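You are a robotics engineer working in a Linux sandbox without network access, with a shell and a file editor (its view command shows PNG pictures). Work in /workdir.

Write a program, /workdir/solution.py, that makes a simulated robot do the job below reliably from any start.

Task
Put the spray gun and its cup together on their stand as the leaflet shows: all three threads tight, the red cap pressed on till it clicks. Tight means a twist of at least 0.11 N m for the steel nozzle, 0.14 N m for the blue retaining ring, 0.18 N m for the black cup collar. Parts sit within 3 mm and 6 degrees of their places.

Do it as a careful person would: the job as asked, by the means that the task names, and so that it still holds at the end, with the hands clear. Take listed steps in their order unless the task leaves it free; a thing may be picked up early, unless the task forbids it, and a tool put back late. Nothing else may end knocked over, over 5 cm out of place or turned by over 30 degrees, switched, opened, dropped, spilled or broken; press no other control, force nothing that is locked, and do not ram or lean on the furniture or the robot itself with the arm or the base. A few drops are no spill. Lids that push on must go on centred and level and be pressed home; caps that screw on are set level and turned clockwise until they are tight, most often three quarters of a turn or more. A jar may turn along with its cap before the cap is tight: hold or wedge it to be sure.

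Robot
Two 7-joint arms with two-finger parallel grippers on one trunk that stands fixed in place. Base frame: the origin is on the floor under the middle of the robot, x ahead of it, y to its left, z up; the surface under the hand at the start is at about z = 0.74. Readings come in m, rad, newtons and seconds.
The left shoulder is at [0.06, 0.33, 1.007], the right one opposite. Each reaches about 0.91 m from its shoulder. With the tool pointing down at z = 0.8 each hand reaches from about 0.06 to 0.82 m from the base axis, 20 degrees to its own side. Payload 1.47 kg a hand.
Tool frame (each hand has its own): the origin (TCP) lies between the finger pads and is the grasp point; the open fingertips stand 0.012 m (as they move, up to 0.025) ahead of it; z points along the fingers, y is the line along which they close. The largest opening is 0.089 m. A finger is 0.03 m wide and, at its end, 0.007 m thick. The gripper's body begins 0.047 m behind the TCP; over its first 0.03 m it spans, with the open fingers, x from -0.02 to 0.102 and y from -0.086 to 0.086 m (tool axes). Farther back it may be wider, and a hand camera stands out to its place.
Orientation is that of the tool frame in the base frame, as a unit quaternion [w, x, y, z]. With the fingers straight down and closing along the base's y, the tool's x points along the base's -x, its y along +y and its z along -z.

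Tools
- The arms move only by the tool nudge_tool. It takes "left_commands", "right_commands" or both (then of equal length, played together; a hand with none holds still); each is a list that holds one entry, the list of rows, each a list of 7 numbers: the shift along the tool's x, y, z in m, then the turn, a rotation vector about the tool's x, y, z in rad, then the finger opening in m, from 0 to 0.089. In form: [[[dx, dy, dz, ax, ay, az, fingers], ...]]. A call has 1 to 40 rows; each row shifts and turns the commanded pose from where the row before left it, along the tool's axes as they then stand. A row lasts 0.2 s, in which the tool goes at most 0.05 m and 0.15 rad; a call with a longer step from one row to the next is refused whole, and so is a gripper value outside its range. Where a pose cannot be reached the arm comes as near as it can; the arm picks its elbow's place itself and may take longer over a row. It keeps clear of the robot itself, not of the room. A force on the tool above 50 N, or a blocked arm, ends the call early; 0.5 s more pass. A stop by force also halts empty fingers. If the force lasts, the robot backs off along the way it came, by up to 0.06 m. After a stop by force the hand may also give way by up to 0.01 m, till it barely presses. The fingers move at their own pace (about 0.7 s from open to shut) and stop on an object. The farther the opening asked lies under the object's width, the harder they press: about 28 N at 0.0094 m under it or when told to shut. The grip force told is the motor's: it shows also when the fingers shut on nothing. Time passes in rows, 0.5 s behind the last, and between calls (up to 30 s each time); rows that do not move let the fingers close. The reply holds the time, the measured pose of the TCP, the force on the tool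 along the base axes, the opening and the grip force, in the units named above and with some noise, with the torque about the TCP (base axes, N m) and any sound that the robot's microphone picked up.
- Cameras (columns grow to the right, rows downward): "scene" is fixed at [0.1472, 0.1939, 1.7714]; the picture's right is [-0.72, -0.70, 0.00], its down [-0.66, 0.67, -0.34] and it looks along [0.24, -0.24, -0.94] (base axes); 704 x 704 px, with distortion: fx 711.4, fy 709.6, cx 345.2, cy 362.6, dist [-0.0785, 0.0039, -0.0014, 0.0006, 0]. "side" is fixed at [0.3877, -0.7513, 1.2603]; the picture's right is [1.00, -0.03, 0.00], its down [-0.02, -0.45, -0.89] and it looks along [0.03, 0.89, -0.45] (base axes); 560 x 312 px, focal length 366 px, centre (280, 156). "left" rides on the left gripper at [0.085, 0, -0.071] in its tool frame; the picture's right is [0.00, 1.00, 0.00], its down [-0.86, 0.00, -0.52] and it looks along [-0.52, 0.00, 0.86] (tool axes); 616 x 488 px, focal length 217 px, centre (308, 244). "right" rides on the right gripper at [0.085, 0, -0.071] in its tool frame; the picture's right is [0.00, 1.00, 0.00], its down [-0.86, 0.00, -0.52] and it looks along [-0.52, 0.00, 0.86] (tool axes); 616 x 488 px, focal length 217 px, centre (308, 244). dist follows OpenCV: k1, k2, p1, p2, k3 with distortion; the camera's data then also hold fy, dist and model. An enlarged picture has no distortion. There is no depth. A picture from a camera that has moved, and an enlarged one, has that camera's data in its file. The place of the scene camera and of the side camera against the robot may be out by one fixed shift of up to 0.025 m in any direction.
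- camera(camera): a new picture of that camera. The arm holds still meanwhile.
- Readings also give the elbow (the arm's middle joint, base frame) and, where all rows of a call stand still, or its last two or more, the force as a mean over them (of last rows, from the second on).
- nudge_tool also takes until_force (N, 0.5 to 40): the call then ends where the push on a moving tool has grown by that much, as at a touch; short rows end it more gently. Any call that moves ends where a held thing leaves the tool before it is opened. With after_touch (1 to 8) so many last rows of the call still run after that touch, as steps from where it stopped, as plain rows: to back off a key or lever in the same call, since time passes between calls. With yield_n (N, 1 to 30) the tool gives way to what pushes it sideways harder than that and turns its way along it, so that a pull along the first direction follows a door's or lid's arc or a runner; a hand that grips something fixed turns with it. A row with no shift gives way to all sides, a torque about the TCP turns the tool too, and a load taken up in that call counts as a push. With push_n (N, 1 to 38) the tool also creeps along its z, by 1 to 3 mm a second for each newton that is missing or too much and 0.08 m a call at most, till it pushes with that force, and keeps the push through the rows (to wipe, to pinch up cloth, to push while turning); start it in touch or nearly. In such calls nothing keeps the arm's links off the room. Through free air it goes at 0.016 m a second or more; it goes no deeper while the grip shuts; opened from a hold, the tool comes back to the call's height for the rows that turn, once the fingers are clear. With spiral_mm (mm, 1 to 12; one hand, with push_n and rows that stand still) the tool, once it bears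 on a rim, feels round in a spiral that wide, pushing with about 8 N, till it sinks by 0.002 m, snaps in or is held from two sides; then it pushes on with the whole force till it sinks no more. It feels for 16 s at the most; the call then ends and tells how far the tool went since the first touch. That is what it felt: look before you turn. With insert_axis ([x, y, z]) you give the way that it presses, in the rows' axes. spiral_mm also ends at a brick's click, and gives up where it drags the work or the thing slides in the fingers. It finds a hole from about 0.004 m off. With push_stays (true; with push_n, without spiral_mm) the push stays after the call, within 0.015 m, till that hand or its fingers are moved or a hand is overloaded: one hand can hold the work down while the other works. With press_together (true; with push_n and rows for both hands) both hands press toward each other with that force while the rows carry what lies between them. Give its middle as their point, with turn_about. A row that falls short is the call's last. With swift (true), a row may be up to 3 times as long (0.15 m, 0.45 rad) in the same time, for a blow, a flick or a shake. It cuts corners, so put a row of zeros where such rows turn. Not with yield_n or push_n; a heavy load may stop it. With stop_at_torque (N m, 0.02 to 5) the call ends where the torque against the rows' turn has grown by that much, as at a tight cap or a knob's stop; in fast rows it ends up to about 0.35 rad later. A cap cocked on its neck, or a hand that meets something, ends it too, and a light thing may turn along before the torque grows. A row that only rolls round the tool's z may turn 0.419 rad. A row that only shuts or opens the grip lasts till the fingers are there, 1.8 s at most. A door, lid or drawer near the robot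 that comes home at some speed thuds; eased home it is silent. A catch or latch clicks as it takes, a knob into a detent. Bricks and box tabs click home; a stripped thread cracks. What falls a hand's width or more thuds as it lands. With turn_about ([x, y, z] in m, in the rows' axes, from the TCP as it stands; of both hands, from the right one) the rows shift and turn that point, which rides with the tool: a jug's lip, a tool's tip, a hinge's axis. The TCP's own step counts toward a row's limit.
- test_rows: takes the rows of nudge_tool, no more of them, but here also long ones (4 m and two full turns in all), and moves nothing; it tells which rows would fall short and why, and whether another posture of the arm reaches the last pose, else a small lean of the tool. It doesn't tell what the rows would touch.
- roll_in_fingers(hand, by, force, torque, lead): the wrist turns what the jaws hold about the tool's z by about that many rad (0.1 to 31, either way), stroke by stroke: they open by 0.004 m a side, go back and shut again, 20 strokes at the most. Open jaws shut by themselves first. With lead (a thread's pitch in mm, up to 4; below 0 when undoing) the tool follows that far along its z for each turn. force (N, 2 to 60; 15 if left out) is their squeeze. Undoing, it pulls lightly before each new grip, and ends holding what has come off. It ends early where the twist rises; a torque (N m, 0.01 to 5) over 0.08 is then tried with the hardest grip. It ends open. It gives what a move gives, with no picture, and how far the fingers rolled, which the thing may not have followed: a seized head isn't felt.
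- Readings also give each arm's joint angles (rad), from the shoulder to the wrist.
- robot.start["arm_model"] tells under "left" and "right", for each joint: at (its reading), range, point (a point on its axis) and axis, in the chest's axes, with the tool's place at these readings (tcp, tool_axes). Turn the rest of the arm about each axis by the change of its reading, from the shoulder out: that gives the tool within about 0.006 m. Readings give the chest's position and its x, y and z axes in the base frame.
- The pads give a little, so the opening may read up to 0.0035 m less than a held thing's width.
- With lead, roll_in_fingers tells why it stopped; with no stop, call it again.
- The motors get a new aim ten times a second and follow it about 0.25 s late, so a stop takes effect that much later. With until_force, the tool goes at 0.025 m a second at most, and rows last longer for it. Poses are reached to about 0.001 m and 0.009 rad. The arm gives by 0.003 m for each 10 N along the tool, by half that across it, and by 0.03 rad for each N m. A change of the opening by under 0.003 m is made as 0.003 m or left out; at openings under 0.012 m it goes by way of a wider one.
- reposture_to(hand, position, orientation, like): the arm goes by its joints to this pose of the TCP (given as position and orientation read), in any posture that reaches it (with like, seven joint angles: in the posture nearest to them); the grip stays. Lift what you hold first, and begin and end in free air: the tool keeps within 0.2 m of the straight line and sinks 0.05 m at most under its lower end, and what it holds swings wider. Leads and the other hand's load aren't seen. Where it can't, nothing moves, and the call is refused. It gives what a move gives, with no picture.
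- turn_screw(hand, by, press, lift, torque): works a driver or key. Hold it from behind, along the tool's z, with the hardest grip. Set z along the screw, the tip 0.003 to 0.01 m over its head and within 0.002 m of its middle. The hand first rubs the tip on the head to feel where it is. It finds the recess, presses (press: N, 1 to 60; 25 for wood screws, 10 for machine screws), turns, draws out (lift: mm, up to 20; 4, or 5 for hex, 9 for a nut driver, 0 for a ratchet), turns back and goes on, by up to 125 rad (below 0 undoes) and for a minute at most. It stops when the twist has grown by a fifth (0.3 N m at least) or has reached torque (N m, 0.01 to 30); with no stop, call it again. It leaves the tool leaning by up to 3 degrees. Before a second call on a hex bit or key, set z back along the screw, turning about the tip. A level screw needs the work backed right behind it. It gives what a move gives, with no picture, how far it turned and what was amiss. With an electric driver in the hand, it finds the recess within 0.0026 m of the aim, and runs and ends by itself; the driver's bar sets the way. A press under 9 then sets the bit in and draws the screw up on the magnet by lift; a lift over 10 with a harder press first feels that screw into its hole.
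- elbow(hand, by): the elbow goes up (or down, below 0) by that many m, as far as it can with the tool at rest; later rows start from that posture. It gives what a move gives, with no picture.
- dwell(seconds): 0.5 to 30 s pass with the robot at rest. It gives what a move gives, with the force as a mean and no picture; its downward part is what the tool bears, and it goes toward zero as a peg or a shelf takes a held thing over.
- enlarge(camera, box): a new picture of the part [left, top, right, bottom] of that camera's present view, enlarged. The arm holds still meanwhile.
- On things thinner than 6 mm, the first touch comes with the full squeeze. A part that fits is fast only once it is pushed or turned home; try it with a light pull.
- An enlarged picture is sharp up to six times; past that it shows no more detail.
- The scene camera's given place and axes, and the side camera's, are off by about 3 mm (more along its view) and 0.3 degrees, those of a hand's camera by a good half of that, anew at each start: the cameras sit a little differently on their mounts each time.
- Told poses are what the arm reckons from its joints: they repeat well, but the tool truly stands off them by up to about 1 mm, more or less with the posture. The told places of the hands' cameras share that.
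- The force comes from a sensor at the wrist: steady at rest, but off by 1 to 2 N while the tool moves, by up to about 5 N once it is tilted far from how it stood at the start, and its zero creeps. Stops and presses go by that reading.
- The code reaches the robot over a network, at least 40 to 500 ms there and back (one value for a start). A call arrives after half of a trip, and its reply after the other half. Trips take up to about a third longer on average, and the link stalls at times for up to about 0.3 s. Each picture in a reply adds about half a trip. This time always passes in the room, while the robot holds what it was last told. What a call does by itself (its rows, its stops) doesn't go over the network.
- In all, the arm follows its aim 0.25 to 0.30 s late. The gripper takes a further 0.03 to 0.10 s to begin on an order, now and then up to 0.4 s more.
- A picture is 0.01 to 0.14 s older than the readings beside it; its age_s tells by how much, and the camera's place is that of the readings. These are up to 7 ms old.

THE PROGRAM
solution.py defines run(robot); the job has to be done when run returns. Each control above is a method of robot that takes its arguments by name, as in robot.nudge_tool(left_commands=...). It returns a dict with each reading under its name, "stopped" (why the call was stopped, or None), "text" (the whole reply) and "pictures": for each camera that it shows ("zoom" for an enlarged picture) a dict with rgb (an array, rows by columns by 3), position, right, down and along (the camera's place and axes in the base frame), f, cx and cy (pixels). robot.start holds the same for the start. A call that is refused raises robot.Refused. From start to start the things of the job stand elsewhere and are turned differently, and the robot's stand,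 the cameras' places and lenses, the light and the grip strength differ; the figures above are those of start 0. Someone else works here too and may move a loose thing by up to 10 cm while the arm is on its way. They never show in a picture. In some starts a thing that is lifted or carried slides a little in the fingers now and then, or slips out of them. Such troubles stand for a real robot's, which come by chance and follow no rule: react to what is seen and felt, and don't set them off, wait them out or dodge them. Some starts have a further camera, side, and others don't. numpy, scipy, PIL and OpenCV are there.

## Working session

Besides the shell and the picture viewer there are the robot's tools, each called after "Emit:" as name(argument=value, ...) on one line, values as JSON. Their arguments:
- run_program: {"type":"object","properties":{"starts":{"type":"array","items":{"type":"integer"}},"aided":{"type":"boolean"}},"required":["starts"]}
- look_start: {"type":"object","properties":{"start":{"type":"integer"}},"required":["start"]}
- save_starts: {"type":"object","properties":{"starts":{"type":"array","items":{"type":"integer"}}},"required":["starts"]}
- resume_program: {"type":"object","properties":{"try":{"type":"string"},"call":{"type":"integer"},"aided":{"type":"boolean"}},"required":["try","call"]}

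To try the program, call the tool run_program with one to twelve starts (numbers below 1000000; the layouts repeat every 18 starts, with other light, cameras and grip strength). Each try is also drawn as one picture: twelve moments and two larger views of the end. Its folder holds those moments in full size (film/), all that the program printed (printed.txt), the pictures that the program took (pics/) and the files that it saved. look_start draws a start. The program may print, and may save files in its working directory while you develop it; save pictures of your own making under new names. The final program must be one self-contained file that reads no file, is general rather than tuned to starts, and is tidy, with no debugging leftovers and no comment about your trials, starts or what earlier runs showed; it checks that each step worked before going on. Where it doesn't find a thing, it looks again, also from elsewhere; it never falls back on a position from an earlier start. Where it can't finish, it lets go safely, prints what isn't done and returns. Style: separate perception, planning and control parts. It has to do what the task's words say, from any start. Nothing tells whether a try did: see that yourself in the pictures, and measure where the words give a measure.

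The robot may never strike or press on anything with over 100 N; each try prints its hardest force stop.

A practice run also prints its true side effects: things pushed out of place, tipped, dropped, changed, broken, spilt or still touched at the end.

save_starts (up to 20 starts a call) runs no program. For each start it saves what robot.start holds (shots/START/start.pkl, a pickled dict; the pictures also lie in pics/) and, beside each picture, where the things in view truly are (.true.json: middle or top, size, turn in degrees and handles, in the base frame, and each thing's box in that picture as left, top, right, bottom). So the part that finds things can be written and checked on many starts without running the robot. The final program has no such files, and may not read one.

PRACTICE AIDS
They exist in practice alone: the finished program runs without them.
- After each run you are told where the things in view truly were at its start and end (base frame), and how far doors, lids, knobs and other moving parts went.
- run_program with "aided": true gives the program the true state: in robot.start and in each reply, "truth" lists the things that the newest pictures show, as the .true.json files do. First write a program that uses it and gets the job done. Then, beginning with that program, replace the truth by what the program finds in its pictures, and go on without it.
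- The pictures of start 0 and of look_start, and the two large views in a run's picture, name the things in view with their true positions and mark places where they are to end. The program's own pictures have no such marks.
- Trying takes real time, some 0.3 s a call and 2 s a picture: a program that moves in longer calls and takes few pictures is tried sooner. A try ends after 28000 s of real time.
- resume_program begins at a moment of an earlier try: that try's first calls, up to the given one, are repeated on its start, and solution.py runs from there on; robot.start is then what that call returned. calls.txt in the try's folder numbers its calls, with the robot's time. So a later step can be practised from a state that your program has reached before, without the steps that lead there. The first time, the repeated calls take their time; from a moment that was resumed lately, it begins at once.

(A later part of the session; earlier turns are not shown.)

```bash
cd /workdir; cat src/d_survey.py src/d_tipped.py src/e_bench.py
```

```text
# =============================================================================
# Perception: finding the things on the bench
# =============================================================================

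BENCH_AREA = np.array([[0.24, -0.42], [0.96, 0.54]])
WOOD = np.array([150.0, 125.0, 95.0])


class Overview(View):
    """Overlapping enlargements from one place, joined and balanced so that the bench has a standard colour."""

    def __init__(self, tiles):
        focal = tiles[0].focal
        corners = np.array([(np.array([0 * t.size, t.size]) - t.centre) * focal / t.focal for t in tiles])
        centre, size = -corners[:, 0].min(axis=0), np.ptp(corners.reshape(-1, 2), axis=0).astype(int)
        canvas = np.full((size[1], size[0], 3), np.nan, np.float32)
        rays = (np.stack(np.meshgrid(*map(np.arange, size)), -1) + 0.5 - centre) / focal
        for tile in tiles:
            pixels = rays * tile.focal + tile.centre
            covered = ((pixels > 0) & (pixels < tile.size)).all(axis=-1)
            colours, before = sample(tile.rgb.astype(np.float32), pixels[covered]), canvas[covered]
            shared = ~np.isnan(before[:, 0])
            if shared.any():
                colours *= np.median((before[shared] + 1) / (colours[shared] + 1), axis=0)
            canvas[covered] = np.where(shared[:, None], before, colours)
        picture = {**tiles[0].picture, "rgb": np.nan_to_num(canvas), "f": focal, "cx": centre[0], "cy": centre[1]}
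        super().__init__(picture, tiles[0].tool, tiles[0].opening, np.zeros(6))
        self.camera = tiles[0].camera
        middle = grid_over(np.array([[0.38, -0.28], [0.68, 0.40]]), 5 * MM, BENCH).reshape(-1, 3)
        self.rgb *= WOOD / np.median(sample(self.rgb, self.project(middle[self.shows(middle)])), axis=0)
        red, green, blue = cv2.split(np.log((cv2.GaussianBlur(self.rgb, (0, 0), 1) + 8) / (WOOD + 8)))
        self.tints = np.stack([(red + green + blue) / 3, red - green, green - blue], -1).astype(np.float32)

    def tints_at(self, points):
        """Colours against wood at points in space; zero where the picture does not show them."""
        flat = points.reshape(-1, 3)
        return (sample(self.tints, self.project(flat)) * self.shows(flat)[:, None]).reshape(points.shape)

    def colour_misfit(self, part, feet):
        """How unlike the part's colour the picture is, if the part stood at these feet."""
        inside = feet[..., None, :] + part.shape.inner_points(24)
        return part.colour_misfit(sample(self.tints, self.project(inside)).mean(axis=-2))

    def likely_places(self, part, stand, covered, count=3):
        """Where colour and edges suggest that the part stands, outside the covered pixels; best first."""
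        coarse = 3 * MM
        middles = stand.outward(grid_over(BENCH_TOP, coarse, BENCH + part.perch + part.shape.height / 2)).reshape(-1, 3)
        feet = middles[sample(covered, self.project(middles)) < 0.5] - part.middle
        feet = feet[norm(self.tints_at(feet + part.shape.inner_points(1))[:, 1:]) > 0.04]
        misfits = self.colour_misfit(part, feet)
        feet, misfits = feet[misfits < 9], misfits[misfits < 9]
        fine = grid_over(np.array([[-1, -1], [1, 1]]) * coarse / 4, coarse / 2, 0).reshape(-1, 3)
        cells = np.floor(feet[:, :2] / 0.06) @ [1, 1000]
        places, scores = [np.zeros((0, 3))], [np.zeros(0)]
        for cell in np.unique(cells):
            middle = feet[cells == cell].mean(axis=0)
            places.append((feet[cells == cell][:, None] + fine).reshape(-1, 3))
            scores.append(edge_scores(self, part.shape, Pose(middle), places[-1] - middle, coarse / 2)
                          - np.repeat(misfits[cells == cell], len(fine)) / 60)
        places, scores, best = np.concatenate(places), np.concatenate(scores), []
        while len(best) < count and len(scores) and scores.max() > 0.05:
            best.append(places[np.argmax(scores)])
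            apart = norm(places - best[-1]) > part.shape.radius + 4 * MM
            places, scores = places[apart], scores[apart]
        return best


def find_plate(overviews):
    """The middle and the heading (up to a half turn) of the stand's grey plate."""
    step = 3 * MM
    points = grid_over(BENCH_AREA, step, PLATE)
    grey = np.mean([np.clip(-view.tints_at(points)[..., 2] / 0.1, 0, 1) for view in overviews], axis=0) ** 2
    offsets = grid_over(np.array([[-55, -55], [55, 55]]) * step, step, 0)
    best = (-np.inf,)
    for angle in np.radians(np.arange(0, 180, 3)):
        outside = (np.abs(offsets @ turn(UP * angle))[..., :2] - STAND_HALF_SIZE).max(axis=-1)
        inner, outer = (outside < 0) & (outside > -0.015), (outside > 0) & (outside < 0.012)
        score = cv2.filter2D(grey, -1, inner / inner.sum() - outer / outer.sum())
        best = max(best, (score.max(), angle, np.argmax(score)))
    return points.reshape(-1, 3)[best[2]], best[1]


def find_stand(overviews):
    """The stand's frame: on the floor under the gun's axis, with x towards the cup's seat."""
    middle, angle = find_plate(overviews)
    fits = []
    for towards_seat in (angle, angle + np.pi):
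        guess = Pose(middle - STAND_MIDDLE * heading(towards_seat), turn(UP * towards_seat))
        fits += [locate([view], GUN_HEAD, guess.at_height(NECK), 0.012) for view in overviews]
    best = max(fits, key=lambda fit: fit.support)
    return best.pose.at_height(0) if best.support > 0.5 else None


def calibrate(views, gun, seat):
    """A camera's error on its mount and the places of the gun and the seat, from views all round them.

    The places are roughly known; each view comes with the shape to look for. Returns None unless the views agree.
    """
    def places(values):
        neck = gun + [*values[6:8], 0]
        return {GUN_HEAD: neck, CUP_SEAT: neck + SEAT_FROM_GUN * heading(bearing + values[8]) + UP * (seat - gun)}

    def misfit(values):
        gaps = [np.cross(ray, view.corrected(values[:6]).inward(places(values)[shape])) for view, shape, ray in rays]
        return np.concatenate([np.ravel(gaps) / (0.3 * MM), values[:3] / 0.004, values[3:6] / 0.006])

    values, bearing = np.zeros(9), np.arctan2(*(seat - gun)[1::-1])
    for reach, loss in ((0.010, "soft_l1"), (0.003, "soft_l1"), (0.002, "cauchy")):
        rays = []
        for view, shape in views:
            view.camera = view.corrected(values[:6])
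            fit = locate([view], shape, Pose(places(values)[shape]), reach)
            if fit.support > 0.35:
                rays.append((view, shape, unit(view.camera.inward(fit.pose.origin))))
        if min(sum(shape is sought for _, shape, _ in rays) for sought in (GUN_HEAD, CUP_SEAT)) < 3:
            return None
        values = least_squares(misfit, values, x_scale=MM, loss=loss).x
    agreed = np.median(norm(misfit(values)[:-6].reshape(-1, 3))) < 1.5
    return (values[:6], list(places(values).values())) if agreed else None


def rated(overview, part, pose):
    """The fit of a part close to a pose; a support of 1 stands for a usual, clear sight."""
    pose = search([overview], part.shape, pose, 2 * MM)
    edges = support([overview], part.shape, pose) / part.clarity
    return Fit(pose, max(edges - overview.colour_misfit(part, pose.origin) / 50, 0))


def sightings(overviews, part, stand, covered):
    """Poses at which the overviews seem to show a part."""
    fits = []
    for finder in overviews:
        for place in finder.likely_places(part, stand, covered[finder]):
            first = rated(finder, part, Pose(place))
            ray = first.pose.outward(part.middle) - finder.camera.origin
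            on_plate = (np.abs(stand.inward(place)[:2] - [STAND_MIDDLE, 0]) < STAND_HALF_SIZE + 0.01).all()
            for rise in {0.0, -part.perch, (PLATE - BENCH) * on_plate - part.perch} if first.support > 0.45 else ():
                pose = first.pose.shifted(ray * rise / ray[2])
                second = max([max(rated(view, part, pose).support, 0.2) for view in overviews
                              if view is not finder and view.shows(pose.outward([part.middle]))], default=0.45)
                fits.append(Fit(pose, 0.6 * first.support + 0.4 * second - 0.04 * (rise != 0)))
    return fits


def find_parts(overviews, parts, stand, bodies, ruled_out):
    """Poses of those parts that the overviews show beside the known bodies; plain ones are sought first."""
    found, bodies = {}, list(bodies)
    for part in sorted(parts, key=lambda part: -np.hypot(*part.colour[1:]) * part.shape.radius):
        covered = {view: view.outlines(bodies, 0) for view in overviews}
        fits = [fit for fit in sightings(overviews, part, stand, covered) if not ruled_out(part, fit.pose.origin)]
        best = max(fits, key=lambda fit: fit.support, default=None)
        if best and best.support > 0.5:
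            found[part] = best.pose
            bodies.append(best.pose.outward(part.shape.rims()))
    return found


def find_sheets(overviews, stand, bodies):
    """Points on whatever is made of paper or card, taken to lean back like the leaflet.

    Dark drawings are filled in, and then pale things of a part's size that touch a sheet are cut off it.
    """
    step, square = 6 * MM, np.ones((15, 15), np.uint8)
    points = stand.outward(grid_over(BENCH_TOP + [[0, -0.10], [0.05, 0]], step, BENCH))
    paper = np.zeros(points.shape[:2], np.uint8)
    for view in overviews:
        bright, red, yellow = np.moveaxis(view.tints_at(points), -1, 0)
        pale = (bright > -0.1) & (yellow < -0.06) & (red > -0.2) & (sample(view.outlines(bodies), view.project(points)) == 0)
        _, labels, statistics, _ = cv2.connectedComponentsWithStats(pale.astype(np.uint8))
        large = (pale & (statistics[labels, 2:4].max(axis=-1) * step > 0.15)).astype(np.uint8)
        solid = cv2.morphologyEx(cv2.morphologyEx(large, cv2.MORPH_CLOSE, square), cv2.MORPH_OPEN, square[:, :1])
        paper |= large & cv2.dilate(solid, square[:3, :3]) | solid
    count, labels = cv2.connectedComponents(paper)
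    sheets = []
    for label in range(1, count):
        sheet = np.zeros_like(paper)
        cv2.fillConvexPoly(sheet, cv2.convexHull(cv2.findNonZero((labels == label).astype(np.uint8))), 1)
        heights = np.minimum(2 * step * cv2.distanceTransform(sheet, cv2.DIST_L2, 5), 0.26)
        sheets.append((points + UP * heights[..., None])[sheet > 0])
    return sheets


def find_clutter(overviews, stand, bodies):
    """Points on top of the low things that are neither bare bench nor one of the known bodies."""
    points = stand.outward(grid_over(BENCH_TOP, 3 * MM, BENCH + 0.012))
    bare = strange = np.zeros(points.shape[:2], bool)
    for view in overviews:
        odd = norm(view.tints_at(points)[..., 1:]) > 0.08
        bare = bare | (~odd & view.shows(points.reshape(-1, 3)).reshape(odd.shape))
        strange = strange | (odd & (sample(view.outlines(bodies, 5), view.project(points)) == 0))
    solid = cv2.morphologyEx((strange & ~bare).astype(np.uint8), cv2.MORPH_OPEN, np.ones((4, 4), np.uint8))
    return points[solid > 0] + UP * 0.004


def measure_part(views, part, guess, reach, heights, others):
    """The fit of an upright part in the last of some close views, or None; the parallax picks one of the heights."""
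    pose = search(views[-1:], part.shape, guess, reach, others)
    if len(views) > 1:
        ray = pose.origin + part.middle - views[-1].camera.origin
        fits = [refine(views, part.shape, pose.shifted(ray * (z - pose.origin[2]) / ray[2]), others=others) for z in heights]
        pose = max(fits, key=lambda fit: fit.support).pose
    fit = refine(views[-1:], part.shape, pose, others=others)
    return fit if fit.support > 0.5 * part.clarity else None


def height_on_axis(view, part, place, others):
    """By how much a part on a known axis stands above its place, and the support for that."""
    rises = np.arange(-4, 2000 * (part.entry - part.rest + 0.012)) * MM / 2
    play = grid_over(np.array([[-0.5, -0.5], [0.5, 0.5]]) * MM, 0.5 * MM, 0).reshape(-1, 3)
    best = Fit(place, 0.0)
    for band in np.array_split(rises, len(rises) // 10):
        middle = place.shifted(UP * band.mean())
        shifts = (play + (band - band.mean())[:, None, None] * UP).reshape(-1, 3)
        pose = middle.shifted(shifts[np.argmax(edge_scores(view, part.shape, middle, shifts, 0.4 * MM, others))])
        best = max(best, Fit(pose, support([view], part.shape, pose, others)), key=lambda fit: fit.support)
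    return best.pose.origin[2] - place.origin[2], best.support


def horn_heading(views, cap):
    """The direction (up to a half turn) in which the air cap's two horns lie."""
    starts = np.concatenate([HORN_TOP, HORN_TOP * [-1, -1, 1]])
    ends = np.roll(starts.reshape(2, 4, 3), 1, axis=1).reshape(8, 3)
    points = starts + np.linspace(0.1, 0.9, 7)[:, None, None] * (ends - starts)
    play = grid_over(np.array([[-1, -1], [1, 1]]) * MM, 0.2 * MM, 0).reshape(-1, 1, 1, 3)

    def score(view, pose):
        along = unit(view.project(pose.outward(ends)) - view.project(pose.outward(starts)))
        blur = np.clip(0.3 * MM * view.pixels_per_metre(cap.origin), 1, 4)
        scores = view.edge_score(view.project(pose.outward(points) + play), along[:, ::-1] * [-1, 1], blur)
        return scores.mean(axis=(1, 2)).max()

    angles = np.radians(np.arange(0, 180, 0.5))
    return max(angles, key=lambda angle: sum(score(view, Pose(cap.origin, turn(UP * angle))) for view in views))


# =============================================================================
# Perception: parts that have fallen
# =============================================================================

TINT_STEP = 2 * MM
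LEVELS = BENCH + np.array([0, 0.008, 0.016])        # the bench, the stand's plate and the decks of the parts block


def bench_tints(overviews, stand, bodies):
    """A grid over the bench, and each overview's colours there; NaN where the hand or a body is in the way."""
    points = stand.outward(grid_over(BENCH_TOP, TINT_STEP, BENCH + 0.008))
    layers = []
    for view in overviews:
        tints = view.tints_at(points)
        hidden = (tints == 0).all(axis=-1) | (sample(view.outlines(bodies), view.project(points)) > 0)
        layers.append(np.where(hidden[..., None], np.nan, tints))
    return points, np.array(layers)


def new_things(points, tints, former_tints, part, last_place):
    """Places where something has turned up that may be a lost part; the likeliest first."""
    known = np.nan_to_num([*former_tints, 0 * former_tints[0]])
    change = np.min([norm((tints - np.roll(layer, shift, (0, 1))) / [0.3, 0.07, 0.07]) for layer in known
                     for shift in ((0, 0), (1, 0), (-1, 0), (0, 1), (0, -1))], axis=0)
    evidence = np.clip(change - 0.6, 0, 1) / (1 + part.colour_misfit(tints) / 30)
    seen = np.isfinite(evidence).sum(axis=0)
    score = cv2.GaussianBlur(np.nansum(evidence, axis=0) / (1 + seen / 2), (0, 0), 0.4 * part.size / TINT_STEP)
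    score /= 1 + norm((points - last_place)[..., :2]) / 0.3
    places = []
    while score.max() > 0.05:
        places.append(points.reshape(-1, 3)[np.argmax(score)])
        score[norm(points - places[-1]) < part.size + 0.015] = 0
    return places


def fit_anyhow(views, part, point, reach, others):
    """The pose of a part that lies near a point in any attitude, from close views; None if they do not show it.

    It is the pose that explains the most edges, with a liking for those that rest low and on a known level.
    """
    shape = COILS if part is SPRING else part.shape
    edge_length = np.pi * shape.outline[:, 0].sum() + 2 * shape.height

    def total(scores, axis):
        return np.maximum(scores, -0.25).sum(axis)

    def best_shifted(middle, axes, shifts, step):
        pose, grain = Pose(middle - axes @ part.middle, axes), 0.6 * MM if part is SPRING else step
        matched = np.mean([edge_scores(view, shape, pose, shifts, grain, others, total) for view in views], axis=0)
        lowest = pose.origin[2] - shape.hang(axes)
        gaps = np.abs(lowest + shifts[:, 2:] - LEVELS).min(axis=1)
        scores = (matched * max(2 * grain, shape.radius / 8) / edge_length
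                  - 0.1 * (middle[2] - lowest) / part.size - 10 * np.clip(gaps - step, 0, 4 * MM))
        return Fit(pose.shifted(shifts[np.argmax(scores)]), scores.max())

    def polished(fit, step):
        cube = np.array(list(product((-step, 0, step), repeat=3)))
        turns = [turn(way / part.size) for way in cube[cube[:, 2] == 0]]
        for _ in range(3):
            fit = max((best_shifted(fit.pose.outward(part.middle), fit.pose.axes @ more, cube, step) for more in turns),
                      key=lambda fit: fit.support)
        return fit

    step, fits = min(part.size / 10, shape.radius / 2), []
    square = np.array([[-reach, -reach], [reach, reach]])
    shifts = np.concatenate([grid_over(square, step, rise).reshape(-1, 3) for rise in LEVELS - BENCH])
    for index, tilt in enumerate(np.arccos(np.linspace(1, 0, 300) if part.reversible else np.linspace(1, -1, 600))):
        axes = leaning(index * GOLDEN_ANGLE, tilt)
        fits.append(best_shifted(np.append(point[:2], BENCH + shape.hang(axes) + axes[2] @ part.middle), axes, shifts, step))
    for count in (20, 6, 3):
        fits.sort(key=lambda fit: -fit.support)
        unlike = [fit for index, fit in enumerate(fits)
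                  if all(fit.pose.axes[:, 2] @ better.pose.axes[:, 2] < 0.97 for better in fits[:index])]
        step = max(step / 2, 0.5 * MM)
        fits = [polished(fit, step) for fit in unlike[:count]]
    best = max(fits, key=lambda fit: fit.support)
    if best.support < 0.2 or support(views, part.shape, best.pose, others) < 0.38 * part.clarity:
        return None
    return at_rest(part, best.pose)


def at_rest(part, pose):
    """The pose, laid exactly onto a side of the part and onto a known level, if it is close to them."""
    x, y, z = pose.axes[:, 2]
    tilt = np.arccos(np.clip(z, -1, 1))
    turned = min(part.shape.resting_tilts - tilt, key=abs)
    axes = leaning(np.arctan2(y, x), tilt + turned * (abs(turned) < np.radians(4.5)))
    pose = Pose(pose.outward(part.middle) - axes @ part.middle, axes)
    gap = min(pose.origin[2] - part.shape.hang(axes) - LEVELS, key=abs)
    return pose.shifted(-UP * gap * (abs(gap) < 2 * MM))


# =============================================================================
# What is known of the bench
# =============================================================================

class Bench:
    """Where the stand, the parts and everything else that may be in the way are."""

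    def __init__(self, stand):
        self.stand = stand
        self.loose = {}
        self.fitted = []
        self.block = None
        self.sheets, self.clutter = [], np.zeros((0, 3))
        self.grid = self.tints = self.first_tints = None
        self.searched = {part: [] for part in LEAFLET_ORDER}        # places where a close look did not show a part

    @property
    def stand_heading(self):
        return np.arctan2(*self.stand.axes[1::-1, 0])

    def home(self, name):
        return self.stand.outward([0, 0, NECK] if name == "gun" else [SEAT_FROM_GUN, 0, PLATE])

    def place_of(self, part):
        return Pose(self.home(part.home) + UP * part.rest)

    def is_on_stand(self, part):
        """Is the part fitted, or does it at least sit over its place?"""
        over = part in self.loose and norm((self.loose[part].origin - self.home(part.home))[:2]) < 0.005
        return over or part in self.fitted

    def solids(self, without=None):
        """The round things, as (shape, pose) pairs."""
        return ([(GUN_HEAD, Pose(self.home("gun"))), (CUP_SEAT, Pose(self.home("seat")))]
                + [(part.shape, self.place_of(part)) for part in self.fitted if part is not without]
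                + [(part.shape, pose) for part, pose in self.loose.items() if part is not without])

    def solids_near(self, point, without=None, distance=0.09):
        return [(shape, pose) for shape, pose in self.solids(without) if norm((pose.origin - point)[:2]) < distance]

    def bodies(self, without=None):
        """The stand and the parts as convex bodies, the stand's plate first."""
        return ([self.stand.outward(box_points(box)) for box in STAND_BOXES]
                + [pose.outward(shape.rims()) for shape, pose in self.solids(without)])

    def obstacles(self, without=None):
        """Points on top of all that stands on the bench."""
        low = [self.clutter]
        if self.block:
            beside = (np.abs(self.block.inward(self.clutter)[:, :2] - [-0.050, 0]) > [0.085, 0.03]).any(axis=1)
            low = [self.clutter[beside]] + [self.block.outward(box_points(box)) for box in BLOCK_BOXES]
        return np.concatenate(self.bodies(without) + self.sheets + low)

    def surface_at(self, point):
        """The height of the bench, the stand's plate or the parts block at a point."""
        tops = [high[2] for frame, boxes in ((self.stand, STAND_BOXES[:1]), (self.block, BLOCK_BOXES)) if frame
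                for low, high in boxes if ((low < frame.inward(point)) & (frame.inward(point) < high))[:2].all()]
        return max(tops, default=BENCH)

    def top_at(self, home):
        """The height of what has been put together at the gun or in the seat."""
        return max(pose.origin[2] + shape.height for shape, pose in self.solids_near(self.home(home), distance=2 * MM))

    def survey(self, overviews, parts):
        """Find these parts and all else that stands about; a hidden part keeps its last place."""
        last_seen = {part: self.loose.pop(part) for part in parts if part in self.loose
                     and all(rated(view, part, self.loose[part]).support < 0.7 for view in overviews)}
        self.sheets = find_sheets(overviews, self.stand, self.bodies())
        printed = [sheet * [1, 1, 0] + UP * BENCH for sheet in self.sheets]
        missing = [part for part in parts if part not in self.loose]
        found = find_parts(overviews, missing, self.stand, self.bodies()[1:] + printed, self.ruled_out)
        self.loose.update({**last_seen, **found})
        self.clutter = find_clutter(overviews, self.stand, self.bodies())
        tall = [body for body in self.bodies() if body[:, 2].max() > PLATE + 0.015]
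        low = [pose.outward(part.shape.rims()) for part, pose in self.loose.items()]
        self.grid, self.tints = bench_tints(overviews, self.stand, tall + low + printed)
        if self.first_tints is None:
            self.first_tints = self.tints
        if NEEDLE in self.loose and GASKET in self.loose:
            way = self.loose[GASKET].origin - self.loose[NEEDLE].origin
            if abs(norm(way[:2]) - NEEDLE_FROM_GASKET) < 0.008:
                self.block = Pose(self.loose[GASKET].origin * [1, 1, 0], turn(UP * np.arctan2(way[1], way[0])))

    def ruled_out(self, part, point):
        return any(norm((point - place)[:2]) < 0.012 for place in self.searched[part])

    def places_to_search(self, part, last_place):
        """The likeliest places where something has turned up that may be a lost part, and then its last place."""
        places = new_things(self.grid, self.tints, self.first_tints, part, last_place)
        places = sorted(places, key=lambda place: self.ruled_out(part, place))[:3]
        return places + [last_place] * (not self.ruled_out(part, last_place))

    def heights_for(self, part, foot):
        """The heights at which a part may stand that is seen about at a foot."""
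        surface = self.surface_at(foot)
        return {surface, foot[2], BENCH + part.perch} if part.perch else {surface, max(foot[2], surface)}

    def standing(self, part, point):
        """The pose of a part that stands with its foot about at a point."""
        level = min(self.surface_at(point), BENCH + part.perch, key=lambda z: abs(z - point[2]))
        return Pose(point).at_height(level if abs(level - point[2]) < 3 * MM else point[2])

    def forget_clutter(self, point, radius):
        self.clutter = self.clutter[norm((self.clutter - point)[:, :2]) > radius]
```

```bash
cd /workdir; cat src/g_reach.py src/h_grasp.py src/i_righting.py; cat devlog.py; cat mkresume.py
```

```text
# =============================================================================
# Planning: what an arm can reach
# =============================================================================

WIDE_OPEN = 0.089
STEEP_LEAN = 0.6


def tool_axes(camera_heading, lean=np.zeros(3)):
    """A hand that points down with its camera towards a heading, then leant by a rotation vector."""
    return turn(lean) @ turn(UP * (camera_heading - np.pi)) @ TOOL_DOWN


def heading_and_lean(axes):
    axis = np.cross(-UP, axes[:, 2])
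    lean = unit(axis) * np.arctan2(norm(axis), -axes[2, 2])
    camera_side = turn(-lean) @ axes[:, 0]
    return np.arctan2(camera_side[1], camera_side[0]), lean


class Reach:
    """An arm's workspace. Its wrist's roll runs from 0 to 2 pi; at both ends the camera faces the shoulder."""

    ROLL_MARGIN = 0.4

    def __init__(self, side, model, chest):
        joints = np.array(model["point"])
        self.side = side
        self.shoulder = joints[0] + chest
        self.span = norm(joints[3] - joints[0]) + norm(joints[4] - joints[3]) - 0.012
        wrist = (np.array(model["tool_axes"]) @ (joints[4] - model["tcp"]))
        self.wrist_back, self.wrist_aside = abs(wrist[2]), norm(wrist[:2])

    def bearing(self, point):
        return np.arctan2(*(point - self.shoulder)[1::-1])

    def spare(self, pose):
        """How much farther the arm could stretch at this pose."""
        way = pose.inward(self.shoulder) + [0, 0, self.wrist_back]
        return self.span - np.hypot(norm(way[:2]) - self.wrist_aside, way[2])

    def drawn_in(self, pose):
        """The pose, drawn level towards the shoulder as far as needed to be in reach."""
        for _ in range(3):
            pose = pose.shifted(heading(self.bearing(pose.origin)) * min(self.spare(pose), 0))
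        return pose

    def roll_of(self, pose):
        return (self.bearing(pose.origin) + np.pi - heading_and_lean(pose.axes)[0]) % (2 * np.pi)

    def roll_towards(self, goal, present):
        """The roll at a goal; just past the nominal end of the range, the wrist stays on its present side."""
        roll = self.roll_of(goal)
        near = present + wrap(roll - present)
        return near if -0.15 < near < 2 * np.pi + 0.15 else roll

    def pose(self, point, roll, lean=np.zeros(3)):
        return Pose(point, tool_axes(self.bearing(np.asarray(point)) + np.pi - roll, lean))

    def posture(self, pose):
        """Joint angles near to those that reach a pose with the elbow up."""
        sign = 1 if self.side == "right" else -1
        roll = self.roll_of(pose)
        return [sign * self.bearing(pose.origin), 0, 0, 1.6, 0, 1.4 + pose.tilt * np.cos(roll), sign * (roll - np.pi)]

    def between(self, start, start_roll, goal, step):
        """Poses on the straight line from one pose to the next, a row apart."""
        goal_roll = self.roll_towards(goal, start_roll)
        start_lean, goal_lean = heading_and_lean(start.axes)[1], heading_and_lean(goal.axes)[1]
        swing = self.bearing(goal.origin) - self.bearing(start.origin) - (goal_roll - start_roll)
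        count = int(max(norm(goal.origin - start.origin) / step,
                        (abs(swing) + norm(goal_lean - start_lean)) / 0.12)) + 1
        first = heading_and_lean(start.axes)[0]
        return [Pose(start.origin + share * (goal.origin - start.origin),
                     tool_axes(first + share * swing, start_lean + share * (goal_lean - start_lean)))
                for share in np.arange(1, count + 1) / count]


# =============================================================================
# Planning: how to take a part and how to put it down
# =============================================================================

TRAVEL = 0.932          # nothing that is carried hangs lower than this
FINGER_GAP = 0.005
PAD_HALF_WIDTH = 0.015
SQUEEZE = 0.006         # by which the fingers are asked to close on a part
ROLLS = np.linspace(Reach.ROLL_MARGIN, 2 * np.pi - Reach.ROLL_MARGIN, 25)


def clearance(tool, boxes, obstacles):
    """The least distance of the obstacles from boxes that are brought in along the tool's axis."""
    points = tool.inward(obstacles)[:, None]
    outside = np.maximum(np.maximum(boxes[:, 0] - [0, 0, 1] - points, points - boxes[:, 1]), 0)
    return float(norm(outside).min(initial=1.0))


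def nearby(obstacles, point, above):
    """The obstacles that a hand working at a point could meet."""
    distance, height = norm((obstacles - point)[:, :2]), obstacles[:, 2] - point[2]
    return obstacles[(obstacles[:, 2] > above) & (distance < np.clip(0.075 + 3 * height, 0.075, 0.2))]


@dataclass
class Grasp:
    """A hand's way to a part that stands upright: from the gate by the near pose to the pose that holds it."""

    reach: Reach
    axes: np.ndarray
    aside: float            # of the part's axis from the middle of the pads
    part: Part
    tips: float             # height of the fingertips over the part's foot

    @property
    def lean(self):
        return Pose(np.zeros(3), self.axes).tilt

    @property
    def opening(self):
        return self.part.width + 2 * FINGER_GAP

    @property
    def pad_height(self):
        """Height of the pads' ends over the foot, at the part's axis; their low corners must clear what is below."""
        slope = self.axes[2, 0]
        return max(self.tips, min(self.tips, self.part.ledge) + self.aside * slope + PAD_HALF_WIDTH * abs(slope))

    def holding(self, foot):
        in_hand = [self.aside, 0, fingertip_lead(self.part.width)]
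        return Pose(foot + UP * self.pad_height - self.axes @ in_hand, self.axes)

    def near(self, foot):
        rise = self.part.shape.height - self.tips + 0.016
        return self.holding(foot).shifted(-self.axes[:, 2] * rise)

    def gate(self, foot):
        return self.reach.drawn_in(self.holding(foot).shifted(-self.axes[:, 2] * (TRAVEL - foot[2]) / np.cos(self.lean)))

    def room(self, foot, obstacles):
        """How far the hand, and the part on its way up, stay from the obstacles."""
        hand = np.concatenate([hand_boxes(self.opening), hand_boxes(self.part.width)[:2]])
        near, gate = self.near(foot), self.gate(foot)
        gaps = [clearance(self.holding(foot), hand, obstacles)]
        if self.lean > 0 or norm((gate.origin - near.origin)[:2]) > MM:
            load = self.holding(foot).inward(foot) + np.array([[-1, -1, -1], [1, 1, 0]]) * self.part.shape.radius
            gaps += [clearance(near.shifted(share * (gate.origin - near.origin)), np.append(hand, [load], 0), obstacles)
                     for share in (0.2, 0.4, 0.6)]
        return min(gaps)


def plan_grasp(part, foot, home, obstacles, reaches, rolls, upright_only=False):
    """The best way to take a part that stands at a foot; None if there is none.

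    Best is an upright hand that also reaches the part's home, then room to spare, then little turning of the wrist.
    """
    perched = part.perch > 0 and abs(foot[2] - BENCH - part.perch) < MM
    tips = part.tips if perched else max(part.tips, -0.4 * MM)
    obstacles = nearby(obstacles, foot, foot[2] + (tips - 2 * MM if tips < -MM else 2 * MM))
    serves = [reach.spare(reach.pose(home + UP * (part.entry + part.tips + 0.045), np.pi)) > 0 for reach in reaches]
    best, least = None, np.inf
    for lean in np.radians([0] if upright_only else [0, 7, -7, 14, -14, 21, -21, 28, -28]):
        for aside in (0, 0.005, -0.005, -0.012 * np.sign(lean))[:4 if lean else 1 if part.twist else 3]:
            for reach, present, served in zip(reaches, rolls, serves):
                for roll in ROLLS if served or not upright_only else ():
                    upright = reach.pose(foot, roll).axes
                    grasp = Grasp(reach, turn(upright[:, 1] * lean) @ upright, aside, part, tips)
                    cost = (6 * (lean != 0 or not served) + 8 * abs(lean) + 200 * abs(aside)
                            + 0.15 * abs(roll - present) + 6 * norm((foot - reach.shoulder)[:2]))
                    if cost + 1.5 >= least or grasp.pad_height > part.grip_top - 1.6 * MM:
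                        continue
                    if min(reach.spare(grasp.holding(foot)), reach.spare(grasp.near(foot))) < 0:
                        continue
                    room = grasp.room(foot, obstacles)
                    cost += 0.03 / np.clip(room, MM / 10, 0.02)
                    if room > 2.5 * MM and cost < least:
                        best, least = grasp, cost
    return best


def plan_placing(part, held, foot, obstacles, reach, present, rise, sweep=0.0, headings=np.arange(0, 6.28, 0.2)):
    """The pose in which to bring a part (held at a pose in the hand) down by a rise to a foot; None if there is none.

    The hand must also be free to turn it on, clockwise, through a sweep.
    """
    obstacles = nearby(obstacles[norm((obstacles - foot)[:, :2]) > 0.033], foot, foot[2])
    hand, best, least = hand_boxes(part.width + 2 * FINGER_GAP), None, np.inf
    for angle in headings:
        poses = [Pose(foot, turn(UP * (angle - more))) for more in np.arange(0, sweep + 0.1, 0.2)]
        tools = [pose * held.inverse() for pose in poses]
        roll = reach.roll_of(tools[0])
        if ROLLS[0] <= roll <= ROLLS[-1] - sweep and reach.spare(tools[0].shifted(UP * rise)) > 0:
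            room = min(clearance(tool, hand, obstacles) for tool in tools)
            cost = 0.15 * abs(roll - present) + 0.03 / np.clip(room, MM / 10, 0.02) + 5 * tools[0].tilt
            if room > 2.5 * MM and cost < least:
                best, least = poses[0], cost
    return best


def free_spots(part, bench, reach):
    """Places on the bench that an arm reaches with an upright hand, the roomiest first."""
    spots = bench.stand.outward(grid_over(BENCH_TOP + [[0.06], [-0.06]], 0.02, BENCH)).reshape(-1, 3)
    spots = spots[(norm((spots - reach.shoulder)[:, :2]) < 0.68) & (spots[:, 0] > 0.32)]
    room = cKDTree(bench.obstacles(part)[:, :2]).query(spots[:, :2])[0] - part.size
    order = np.argsort(0.05 * norm(spots - bench.home(part.home)) - np.minimum(room, 0.05))
    return spots[order][room[order] > 0.015]


def plan_cup_hold(stand, seat):
    """The hand's pose that holds the cup by its wall: across the stand, from the robot's side, nearly level."""
    across = stand.axes[:, 1] * np.sign(stand.axes[:, 1] @ seat)
    upright = tool_axes(np.arctan2(across[1], across[0]))
    axes = turn(upright[:, 1] * np.radians(70)) @ upright
    return Pose(seat + UP * 0.034 - axes[:, 2] * 0.017, axes)


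def plan_collar_hold(cup_hold, collar, turned):
    """The other hand's pose on the collar, leaning away from the hand at the cup and turned clockwise by an angle."""
    upright = tool_axes(heading_and_lean(cup_hold.axes)[0] - turned)
    axes = turn(upright[:, 1] * np.radians(-15)) @ upright
    return Pose(collar + UP * (COLLAR.tips + 0.003) - axes[:, 2] * fingertip_lead(COLLAR.width), axes)


# =============================================================================
# Planning: how to stand a fallen part up again
# =============================================================================

STEEPEST_RELEASE = np.radians(80)
STEEP_ROLLS = np.pi + np.array([0, -0.25, 0.25, -0.5, 0.5, -0.75, 0.75, -1, 1])
FOREARM_BOX = np.array([[(-0.050, -0.055, -0.330), (0.050, 0.055, -0.230)]])


@dataclass
class Release:
    """How a hand lets go of a part over a level surface."""

    lean: float             # of the hand, towards its camera's side
    height: float           # of the TCP over the surface
    opening: float
    stands: bool            # or else it is left lying on its side
    cost: float


@dataclass
class Pinch:
    """A hold on a part in any attitude."""

    held: Pose              # the part's pose in the tool's frame
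    width: float
    cost: float

    @property
    def opening(self):
        return self.width + 0.008


def hand_depth(openings, ups):
    """How far the hand reaches below the TCP, against each of some upward directions; its body gets a margin."""
    depths = [(-box_corners(hand_boxes(opening)) @ np.transpose(ups)).max(axis=1) for opening in openings]
    return np.max([np.maximum(depth.max(axis=0), depth[4:].max(axis=0, initial=0) + 0.004) for depth in depths], axis=0)


@lru_cache(maxsize=None)
def leans_and_depths(width, steepest):
    """The leans at which a hand may let go, the upward direction in its frame at each, and its depth."""
    leans = np.arange(-STEEP_LEAN, steepest, np.radians(1))
    ups = np.stack([np.sin(leans), 0 * leans, -np.cos(leans)], 1)
    return leans, ups, hand_depth([width, width + 2 * FINGER_GAP], ups) + 0.5 * MM


def plan_release(part, held, width, steepest):
    """The best lean for setting down a part that is held at a pose: so that it stands or, failing that, lies."""
    leans, ups, hand_depths = leans_and_depths(round(width, 4), steepest)
    cosines = ups @ held.axes[:, 2]
    tilts = np.arccos(np.clip(np.abs(cosines) if part.reversible else cosines, -1, 1))
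    depths = (part.shape.outline @ [np.sqrt(np.maximum(1 - cosines ** 2, 0)), -cosines]).max(axis=0) - ups @ held.origin
    drops = np.maximum(hand_depths - depths, 0)
    risks = tilts / part.tipping_angle + drops / (2 * part.shape.radius)
    costs = np.where(risks < 0.8, 4 * risks, 5 + 3 * np.abs(tilts - np.pi / 2) + drops / 0.01) + 0.5 * np.abs(leans)
    best = np.argmin(costs)
    opening = min(max(width, 2 * part.shape.radius) + 2 * FINGER_GAP, WIDE_OPEN)
    return Release(leans[best], max(depths[best], hand_depths[best]), opening, risks[best] < 0.8, costs[best])


@lru_cache(maxsize=None)
def pinches(part, steepest):
    """The sound holds on a part, across its axis or by its ends; those that serve best to stand it up come first."""
    def inset(points):
        return np.minimum(PAD_HALF_WIDTH - np.abs(points[..., 0]), -points[..., 2])

    def add(held, width, bite):
        if bite > 2.4 * MM and 0.008 < width < WIDE_OPEN - 0.008:
            held = held.shifted([0, 0, fingertip_lead(width)])
            found.append(Pinch(held, width, plan_release(part, held, width, steepest).cost + 0.006 / bite))

    found, skin = [], part.shape.skin(1500)
    radii, heights = part.shape.profile[:, ::10].reshape(-1, 2).T
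    axis, length = heights[:, None] * UP, part.shape.height + part.horns
    for aside, depth in product(np.linspace(-25, 25, 21) * MM, np.arange(-14, 22, 1.5) * MM):
        middle = np.array([aside, 0, -depth])
        for angle in np.radians(np.arange(0, 360, 7.5)):
            held = Pose(middle, turn([0, angle, 0])) * Pose(-part.middle)
            radius = np.abs(skin[inset(held.outward(skin)) > -1.5 * MM, 1]).max(initial=0)
            widest = np.abs(radii - radius - 0.1 * MM) < 0.2 * MM
            add(held, 2 * radius, inset(held.outward(axis[widest])).max(initial=0))
        for angle in (np.pi / 2, -np.pi / 2):
            add(Pose(middle, turn([angle, 0, 0])) * Pose(-UP * length / 2), length, inset(middle))
    return sorted(found, key=lambda pinch: pinch.cost)


def way_up(tool):
    """The steepest direction in which the fingers can leave what stands between them."""
    return unit(UP - tool.axes[:, 1] * tool.axes[2, 1])


def headroom(tool, boxes, obstacles, least=0.0):
    """The least distance of the obstacles from boxes on the tool as it comes down; the search ends below least."""
    room = 1.0
    for rise in (0, 0.007, 0.015, 0.03, 0.06, 0.10, 0.15):
        room = min(room, clearance(tool.shifted(way_up(tool) * rise), boxes, obstacles))
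        if room < least:
            break
    return room


def can_work_at(reach, tool):
    return min(reach.spare(tool), reach.spare(tool.shifted(UP * 0.04))) > 0 and ROLLS[0] < reach.roll_of(tool) < ROLLS[-1]


def plan_pinch(part, pose, obstacles, reaches, steepest):
    """The best hold on a fallen part, as (reach, the tool's pose, pinch); None if there is none."""
    floor, middle = pose.origin[2] - part.shape.hang(pose.axes), pose.outward(part.middle)
    obstacles = nearby(obstacles, np.append(middle[:2], floor), floor + 2 * MM)
    axes = [pose.axes[:, 2], -pose.axes[:, 2]] if part.reversible else [pose.axes[:, 2]]
    frames = np.array([leaning(np.arctan2(y, x), np.arccos(np.clip(z, -1, 1))) @ turn(UP * spin)
                       for x, y, z in axes for spin in np.radians(np.arange(0, 360, 15))])
    best, least = None, np.inf
    for pinch in pinches(part, steepest):
        if pinch.cost + 0.5 > least:
            break
        ups = frames[:, 2] @ pinch.held.axes.T
        usable = (ups[:, 2] < -np.cos(np.radians(42))) & (np.abs(ups[:, 1]) < np.sin(np.radians(32)))
        if not usable.any():
            continue
        for frame, up, depth in zip(frames[usable], ups[usable], hand_depth([pinch.width], ups[usable])):
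            tool = Pose(middle - frame @ part.middle, frame) * pinch.held.inverse()
            if tool.origin[2] - depth < floor + 0.3 * MM:
                continue
            for reach in reaches:
                cost = pinch.cost + tool.tilt ** 2 + 3 * abs(up[1]) + 2 * norm((middle - reach.shoulder)[:2])
                if cost + 0.5 < least and can_work_at(reach, tool):
                    room = headroom(tool, hand_boxes(pinch.opening), obstacles, 1.5 * MM)
                    cost += 0.005 / np.clip(room, MM / 10, 0.01)
                    if room > 1.5 * MM and cost < least:
                        best, least = (reach, tool, pinch), cost
    return best


def plan_setting_down(part, held, release, spot, obstacles, reach, present):
    """The tool's pose that lets go of a part at a spot on the bench; None if there is none.

    A hand that leans far has to point away from its shoulder, and its wrist must not come close to that.
    """
    boxes = np.concatenate([hand_boxes(release.opening), FOREARM_BOX])
    obstacles = obstacles[norm((obstacles - spot)[:, :2]) < 0.4]
    steep = release.lean > STEEP_LEAN
    for roll in STEEP_ROLLS if steep else sorted(ROLLS, key=lambda roll: abs(roll - present)):
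        upright = reach.pose(spot, roll).axes
        axes = turn(upright[:, 1] * release.lean) @ upright
        tool = Pose(spot - axes @ held.outward(part.middle), axes).at_height(BENCH + release.height)
        wrist = tool.outward([0, 0, -reach.wrist_back])
        if (norm((wrist - reach.shoulder)[:2]) > 0.28 and reach.spare(tool.shifted(UP * 0.04)) > 0
                and headroom(tool, boxes, obstacles, 0.008) > 0.008):
            return tool
    return None


def plan_drawing_out(part, pose, obstacles, reaches):
    """How shut fingertips roll a part out of a tight place: (reach, the tool's pose on top of it, stroke), or None."""
    skin = pose.outward(part.shape.skin(1500))
    floor, top = skin[:, 2].min(), skin[skin[:, 2] > skin[:, 2].max() - 0.3 * MM].mean(axis=0)
    obstacles = nearby(obstacles, np.append(top[:2], floor), floor + 2 * MM)
    tree = cKDTree(obstacles[:, :2])

    def gain(angle):
        moved = skin + heading(angle) * 0.012
        room = min(tree.query(moved[:, :2])[0].mean(), 0.04)
        return room - 0.3 * min(norm(moved[0] - reach.shoulder) for reach in reaches)

    angles = sorted(np.radians(np.arange(0, 360, 15)), key=gain, reverse=True)[:7]
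    for angle, length, lean, side, reach in product(angles, (0.028, 0.016), (0, 0.15, 0.3, 0.45), (0, np.pi), reaches):
        axes, stroke = tool_axes(angle + side, heading(angle + np.pi / 2) * lean), heading(angle) * length
        tool = Pose(top - axes[:, 2] * fingertip_lead(0), axes)
        if PAD_HALF_WIDTH * lean < top[2] - floor and all(
                can_work_at(reach, at) and headroom(at, hand_boxes(0), obstacles, 1.5 * MM) > 1.5 * MM
                for at in (tool, tool.shifted(stroke))):
            return reach, tool, stroke
    return None

import pickle, time, base64
np.set_printoptions(precision=2, suppress=True, linewidth=200)
NCALL = [0]; LINK = [None]
def mm(x): return np.round(np.asarray(x) * 1000, 1).tolist()
LOG = open('log.txt', 'w')
def log(*a): print('[%d]' % NCALL[0], *a, flush=True, file=LOG)
def dump(name, v):
    cv2.imwrite(name + '.jpg', np.ascontiguousarray(np.clip(v.rgb, 0, 255).astype('uint8')[:, :, ::-1]), [1, 97])
    pickle.dump(dict(pic={k: x for k, x in v.picture.items() if k != 'rgb'}, tool=(v.tool.origin, v.tool.axes), opening=v.opening, camera=(v.camera.origin, v.camera.axes), truth=LINK[0].readings.get('truth')), open(name + '.pkl', 'wb'))
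_call = Link.call
TRACE = open('trace.txt', 'w')
def call(self, control, **k):
    LINK[0] = self
    r = _call(self, control, **k); NCALL[0] += 1
    t = r.get('text', ''); side = k.get('hand') or k.get('camera') or ('left' if 'left_commands' in k else 'right'); R = self.readings; side = 'left' if side == 'scene' else side
    print(NCALL[0], R['clock'], control, side, mm(R[side + '_position']), 'w', R[side + '_gripper_width'], R[side + '_finger_force'], 'F', R[side + '_contact_force'], 'T', R[side + '_torque'], 'J', R[side + '_joint angles'], file=TRACE, flush=True)
    if control not in ('enlarge', 'nudge_tool', 'camera', 'elbow', 'reposture_to') or 'short' in t or r.get('stopped') and 'as much as was asked' not in r['stopped'] or 'heard' in t or 'spiral_mm' in k or 'push_n' in k:
        log('   ', control, side, '|', ' '.join(l for l in t.split('\n') if not l.startswith(('left_', 'right_', 'chest', 'truth', 'clock', 'left joints allow', 'right joints allow')))[:500], '| F', R[side + '_contact_force'])
    return r
Link.call = call
_enlarge = Arm.enlarge
def enlarge(self, c, w):
    v = _enlarge(self, c, w); v.name = 'v%03d' % NCALL[0]; dump(v.name, v); return v
Arm.enlarge = enlarge
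def truth_of(part):
    for t in LINK[0].readings.get('truth', []):
        if t['name'] == part.name: return t
def tfoot(t): return np.r_[t['centre'][:2], t['foot_top_z'][0]]
_measure = measure_part
def measure_part(views, part, guess, *a):
    f = _measure(views, part, guess, *a); t = truth_of(part)
    log('  measure', part.name, views[-1].name, None if f is None else (mm(f.pose.origin), 'shift', mm(f.pose.origin - guess.origin), round(f.support, 2)), 'true', t and (mm(tfoot(t) - (f.pose if f else guess).origin), t['tilt']))
    return f
_cal = calibrate
def calibrate(*a):
    r = _cal(*a); log('calibrate', r and (mm(r[0]), mm(r[1]))); return r
_plan = plan_grasp
def plan_grasp(part, foot, home, ob, *a, **k):
    g = _plan(part, foot, home, ob, *a, **k)
    if a[2] and not g: return g
    log('plan', part.name, mm(foot), g and '%s roll %.1f lean %d aside %d room %d' % (g.reach.side, g.reach.roll_of(g.holding(foot)), np.degrees(g.lean) + .5, g.aside * 1000, min(99, 1000 * g.room(foot, nearby(ob, foot, foot[2] + (g.tips - .002 if g.tips < 0 else .002))))), 't', LINK[0].readings['clock'])
    return g
def save_state(job, name, **more):
    b = job.bench
    P = lambda p: p and (p.origin, p.axes)
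    pickle.dump(dict(call=NCALL[0], stand=P(b.stand), loose={k.name: P(v) for k, v in b.loose.items()}, fitted=[k.name for k in b.fitted], block=P(b.block),
        sheets=[s.astype('f4') for s in b.sheets], clutter=b.clutter.astype('f4'), first=b.first_tints.astype('f2'), homes=[job.homes[a] for a in job.arms], err=[a.mount_error for a in job.arms],
        asked=[a.asked_opening for a in job.arms], start={k: v for k, v in job.link.start.items() if k in ('arm_model', 'chest position')},
        lens=[{k: v for k, v in a.lens.items() if k != 'rgb'} for a in job.arms], cam=[P(a.camera_in_tool) for a in job.arms], more=more), open('state_%s.pkl' % name, 'wb'))
    log('state', name)
def load_job(robot, blob):
    import zlib
    s = pickle.loads(zlib.decompress(base64.b64decode(blob))); N = {p.name: p for p in LEAFLET_ORDER}
    class R:
        Refused = robot.Refused
        start = {**robot.start, **s['start'], 'pictures': {side: {**s['lens'][i], 'rgb': np.zeros((488, 616, 3), 'uint8')} for i, side in enumerate(('left', 'right'))}}
        def __getattr__(self, k): return getattr(robot, k)
    job = Job(R()); NCALL[0] = s['call']; LINK[0] = job.link
    for i, a in enumerate(job.arms):
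        a.mount_error, a.asked_opening, a.camera_in_tool = s['err'][i], s['asked'][i], Pose(*s['cam'][i]); job.homes[a] = s['homes'][i]
    b = job.bench = Bench(Pose(*s['stand'])); b.loose = {N[k]: Pose(*v) for k, v in s['loose'].items()}; b.fitted = [N[k] for k in s['fitted']]
    b.block = s['block'] and Pose(*s['block']); b.sheets, b.clutter, b.first_tints = s['sheets'], s['clutter'], s['first'].astype('f4')
    return job, s['more']
_slide = Marks.slide
def slide(self, view):
    r = _slide(self, view); L = JOB[0].load; t = truth_of(L.part)
    log('  in hand', L.part.name, view.name, 'w', L.arm.opening, 'slide %.1f match %.2f' % (r[0] * 1000, r[1]), 'true', t and (mm(L.arm.pose.inward(tfoot(t)) - L.gripped.origin), t['tilt']))
    return r
Marks.slide = slide
JOB = [None]; _init = Job.__init__
def init(self, robot):
    JOB[0] = self; _init(self, robot)
Job.__init__ = init
_height = height_on_axis
def height_on_axis(view, part, place, others):
    r = _height(view, part, place, others); t = truth_of(part)
    log('  fitted', part.name, view.name, 'rise %.1f support %.2f' % (r[0] * 1000, r[1]), 'true', t and (mm(tfoot(t) - place.origin), t['tilt'], t['yaw']), *([truth_of(AIR_CAP) and truth_of(AIR_CAP)['yaw']] if part is RING else []))
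    return r
_lower = Job.lower
def lower(self, place):
    try: _lower(self, place)
    finally:
        if self.load: log('  lowered', mm(self.load.pose.origin - self.homes[self.load.arm][self.load.part.home]), 'F', self.load.arm.reading('contact_force'))
Job.lower = lower
_install = Job.install
def install(self, part):
    if part in self.bench.fitted: return
    save_state(self, part.name.split()[-2] + '_' + part.name.split()[-1]); _install(self, part)
Job.install = install
_tighten = Job.tighten_collar
def tighten_collar(self):
    save_state(self, 'tighten'); _tighten(self)
Job.tighten_collar = tighten_collar
_survey = Bench.survey
def survey(self, overviews, parts):
    _survey(self, overviews, parts)
    log('survey: missing', [p.name for p in parts if p not in self.loose], 'sheets', len(self.sheets), 'clutter', len(self.clutter), 'block', self.block is not None)
Bench.survey = survey
_anyhow = fit_anyhow
def fit_anyhow(views, part, point, reach, others):
    p = _anyhow(views, part, point, reach, others); t = truth_of(part)
    if p is None: log('  anyhow none', part.name, *[v.name for v in views], 'at', mm(point), 'true', t and (mm(t['centre']), t['tilt'])); return None
    f = Fit(p, 0)
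    log('  anyhow', part.name, *[v.name for v in views], 'at', mm(point), 'score %.2f sup %.2f tilt %d' % (f.support, support(views, part.shape, f.pose, others), np.degrees(np.arccos(np.clip(f.pose.axes[2, 2], -1, 1)))), 'mid', mm(f.pose.outward(part.middle)), 'true', t and (mm(t['centre'] - f.pose.outward(part.middle + UP * part.horns / 2)), t['tilt']))
    return p
_pinch = plan_pinch
def plan_pinch(part, pose, ob, reaches, steepest):
    t = time.process_time(); r = _pinch(part, pose, ob, reaches, steepest)
    pickle.dump((part.name, pose.origin, pose.axes, ob.astype('f4')), open('pinch_%d.pkl' % NCALL[0], 'wb'))
    if r: rel = plan_release(part, r[2].held, r[2].width, steepest)
    log('  pinch', r and '%s roll %.1f lean %d slope %d w %.1f bite %.1f cost %.1f release %d stands %s' % (r[0].side, r[0].roll_of(r[1]), np.degrees(r[1].tilt), np.degrees(np.arcsin(r[1].axes[2, 1])), 1000 * r[2].width, 6 / (r[2].cost - rel.cost), r[2].cost, np.degrees(rel.lean), rel.stands), r and mm(r[1].origin), 'cpu %d' % (time.process_time() - t))
    return r
_draw = plan_drawing_out
def plan_drawing_out(*a):
    r = _draw(*a); log('  draw out', r and (r[0].side, mm(r[1].origin), 'lean', np.degrees(r[1].tilt), mm(r[2]))); return r
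_down = plan_setting_down
def plan_setting_down(part, held, release, spot, ob, reach, present):
    r = _down(part, held, release, spot, ob, reach, present)
    if r: log('  spot', mm(spot), 'roll %.1f lean %d' % (reach.roll_of(r), np.degrees(release.lean)))
    return r
_aside = Station.set_aside
def set_aside(self):
    L = self.load; v = L.look(); t = truth_of(L.part); log('  held', v.name, 'w', L.arm.opening, 'true', t and (mm(L.arm.pose.inward(t['centre']) - L.held.outward(L.part.middle + UP * L.part.horns / 2)), t['tilt']))
    _aside(self); v = L.arm.look_at(L.pose.origin * [1, 1, 0] + UP * BENCH, 0.06); t = truth_of(L.part)
    log('  set aside', v.name, mm(L.pose.origin), L.arm.reading('joint angles'), 'true', t and (mm(t['centre']), t['tilt']))
Station.set_aside = set_aside
_horn = horn_heading
def horn_heading(views, cap):
    r = _horn(views, cap); t = truth_of(AIR_CAP); log('  horns %.1f' % np.degrees(r), 'true', t and t['yaw'], 'stand %.1f' % np.degrees(JOB[0].bench.stand_heading)); return r
_print = print
def print(*a, **k):
    if 'file' in k: return _print(*a, **k)
    log('PRINT', *a); _print('[%d]' % NCALL[0], *a, **k)
_stroke = Job.collar_stroke
def collar_stroke(self, turner, holder, grips):
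    play = turner.play; tw = []
    def p(rows, **k):
        r = play(rows, **k); tw.append((turner.twist, holder.twist)); return r
    turner.play = p
    try: r = _stroke(self, turner, holder, grips)
    finally: del turner.play
    log('  stroke', tw, 'F', turner.reading('contact_force'), holder.reading('contact_force'), holder.reading('joint angles'))
    return r
Job.collar_stroke = collar_stroke
if 'BLOB' in globals():
    _Job = Job
    def run(robot):
        job, more = load_job(robot, BLOB); job.map_bench = lambda: None
        if 'experiment' in globals(): return experiment(job)
        try: job.assemble()
        except Trouble as trouble: print('Giving up', trouble)
        job.retire()
import sys,pickle,zlib,base64,glob
f=glob.glob(f'/workdir/runs/{sys.argv[1]}*/state_*{sys.argv[2]}.pkl')[0];b=open(f,'rb').read()
open('/workdir/blob.py','w').write('\nBLOB = %r\n'%base64.b64encode(zlib.compress(b)).decode())
print(f,'call',pickle.loads(b)['call'])
```

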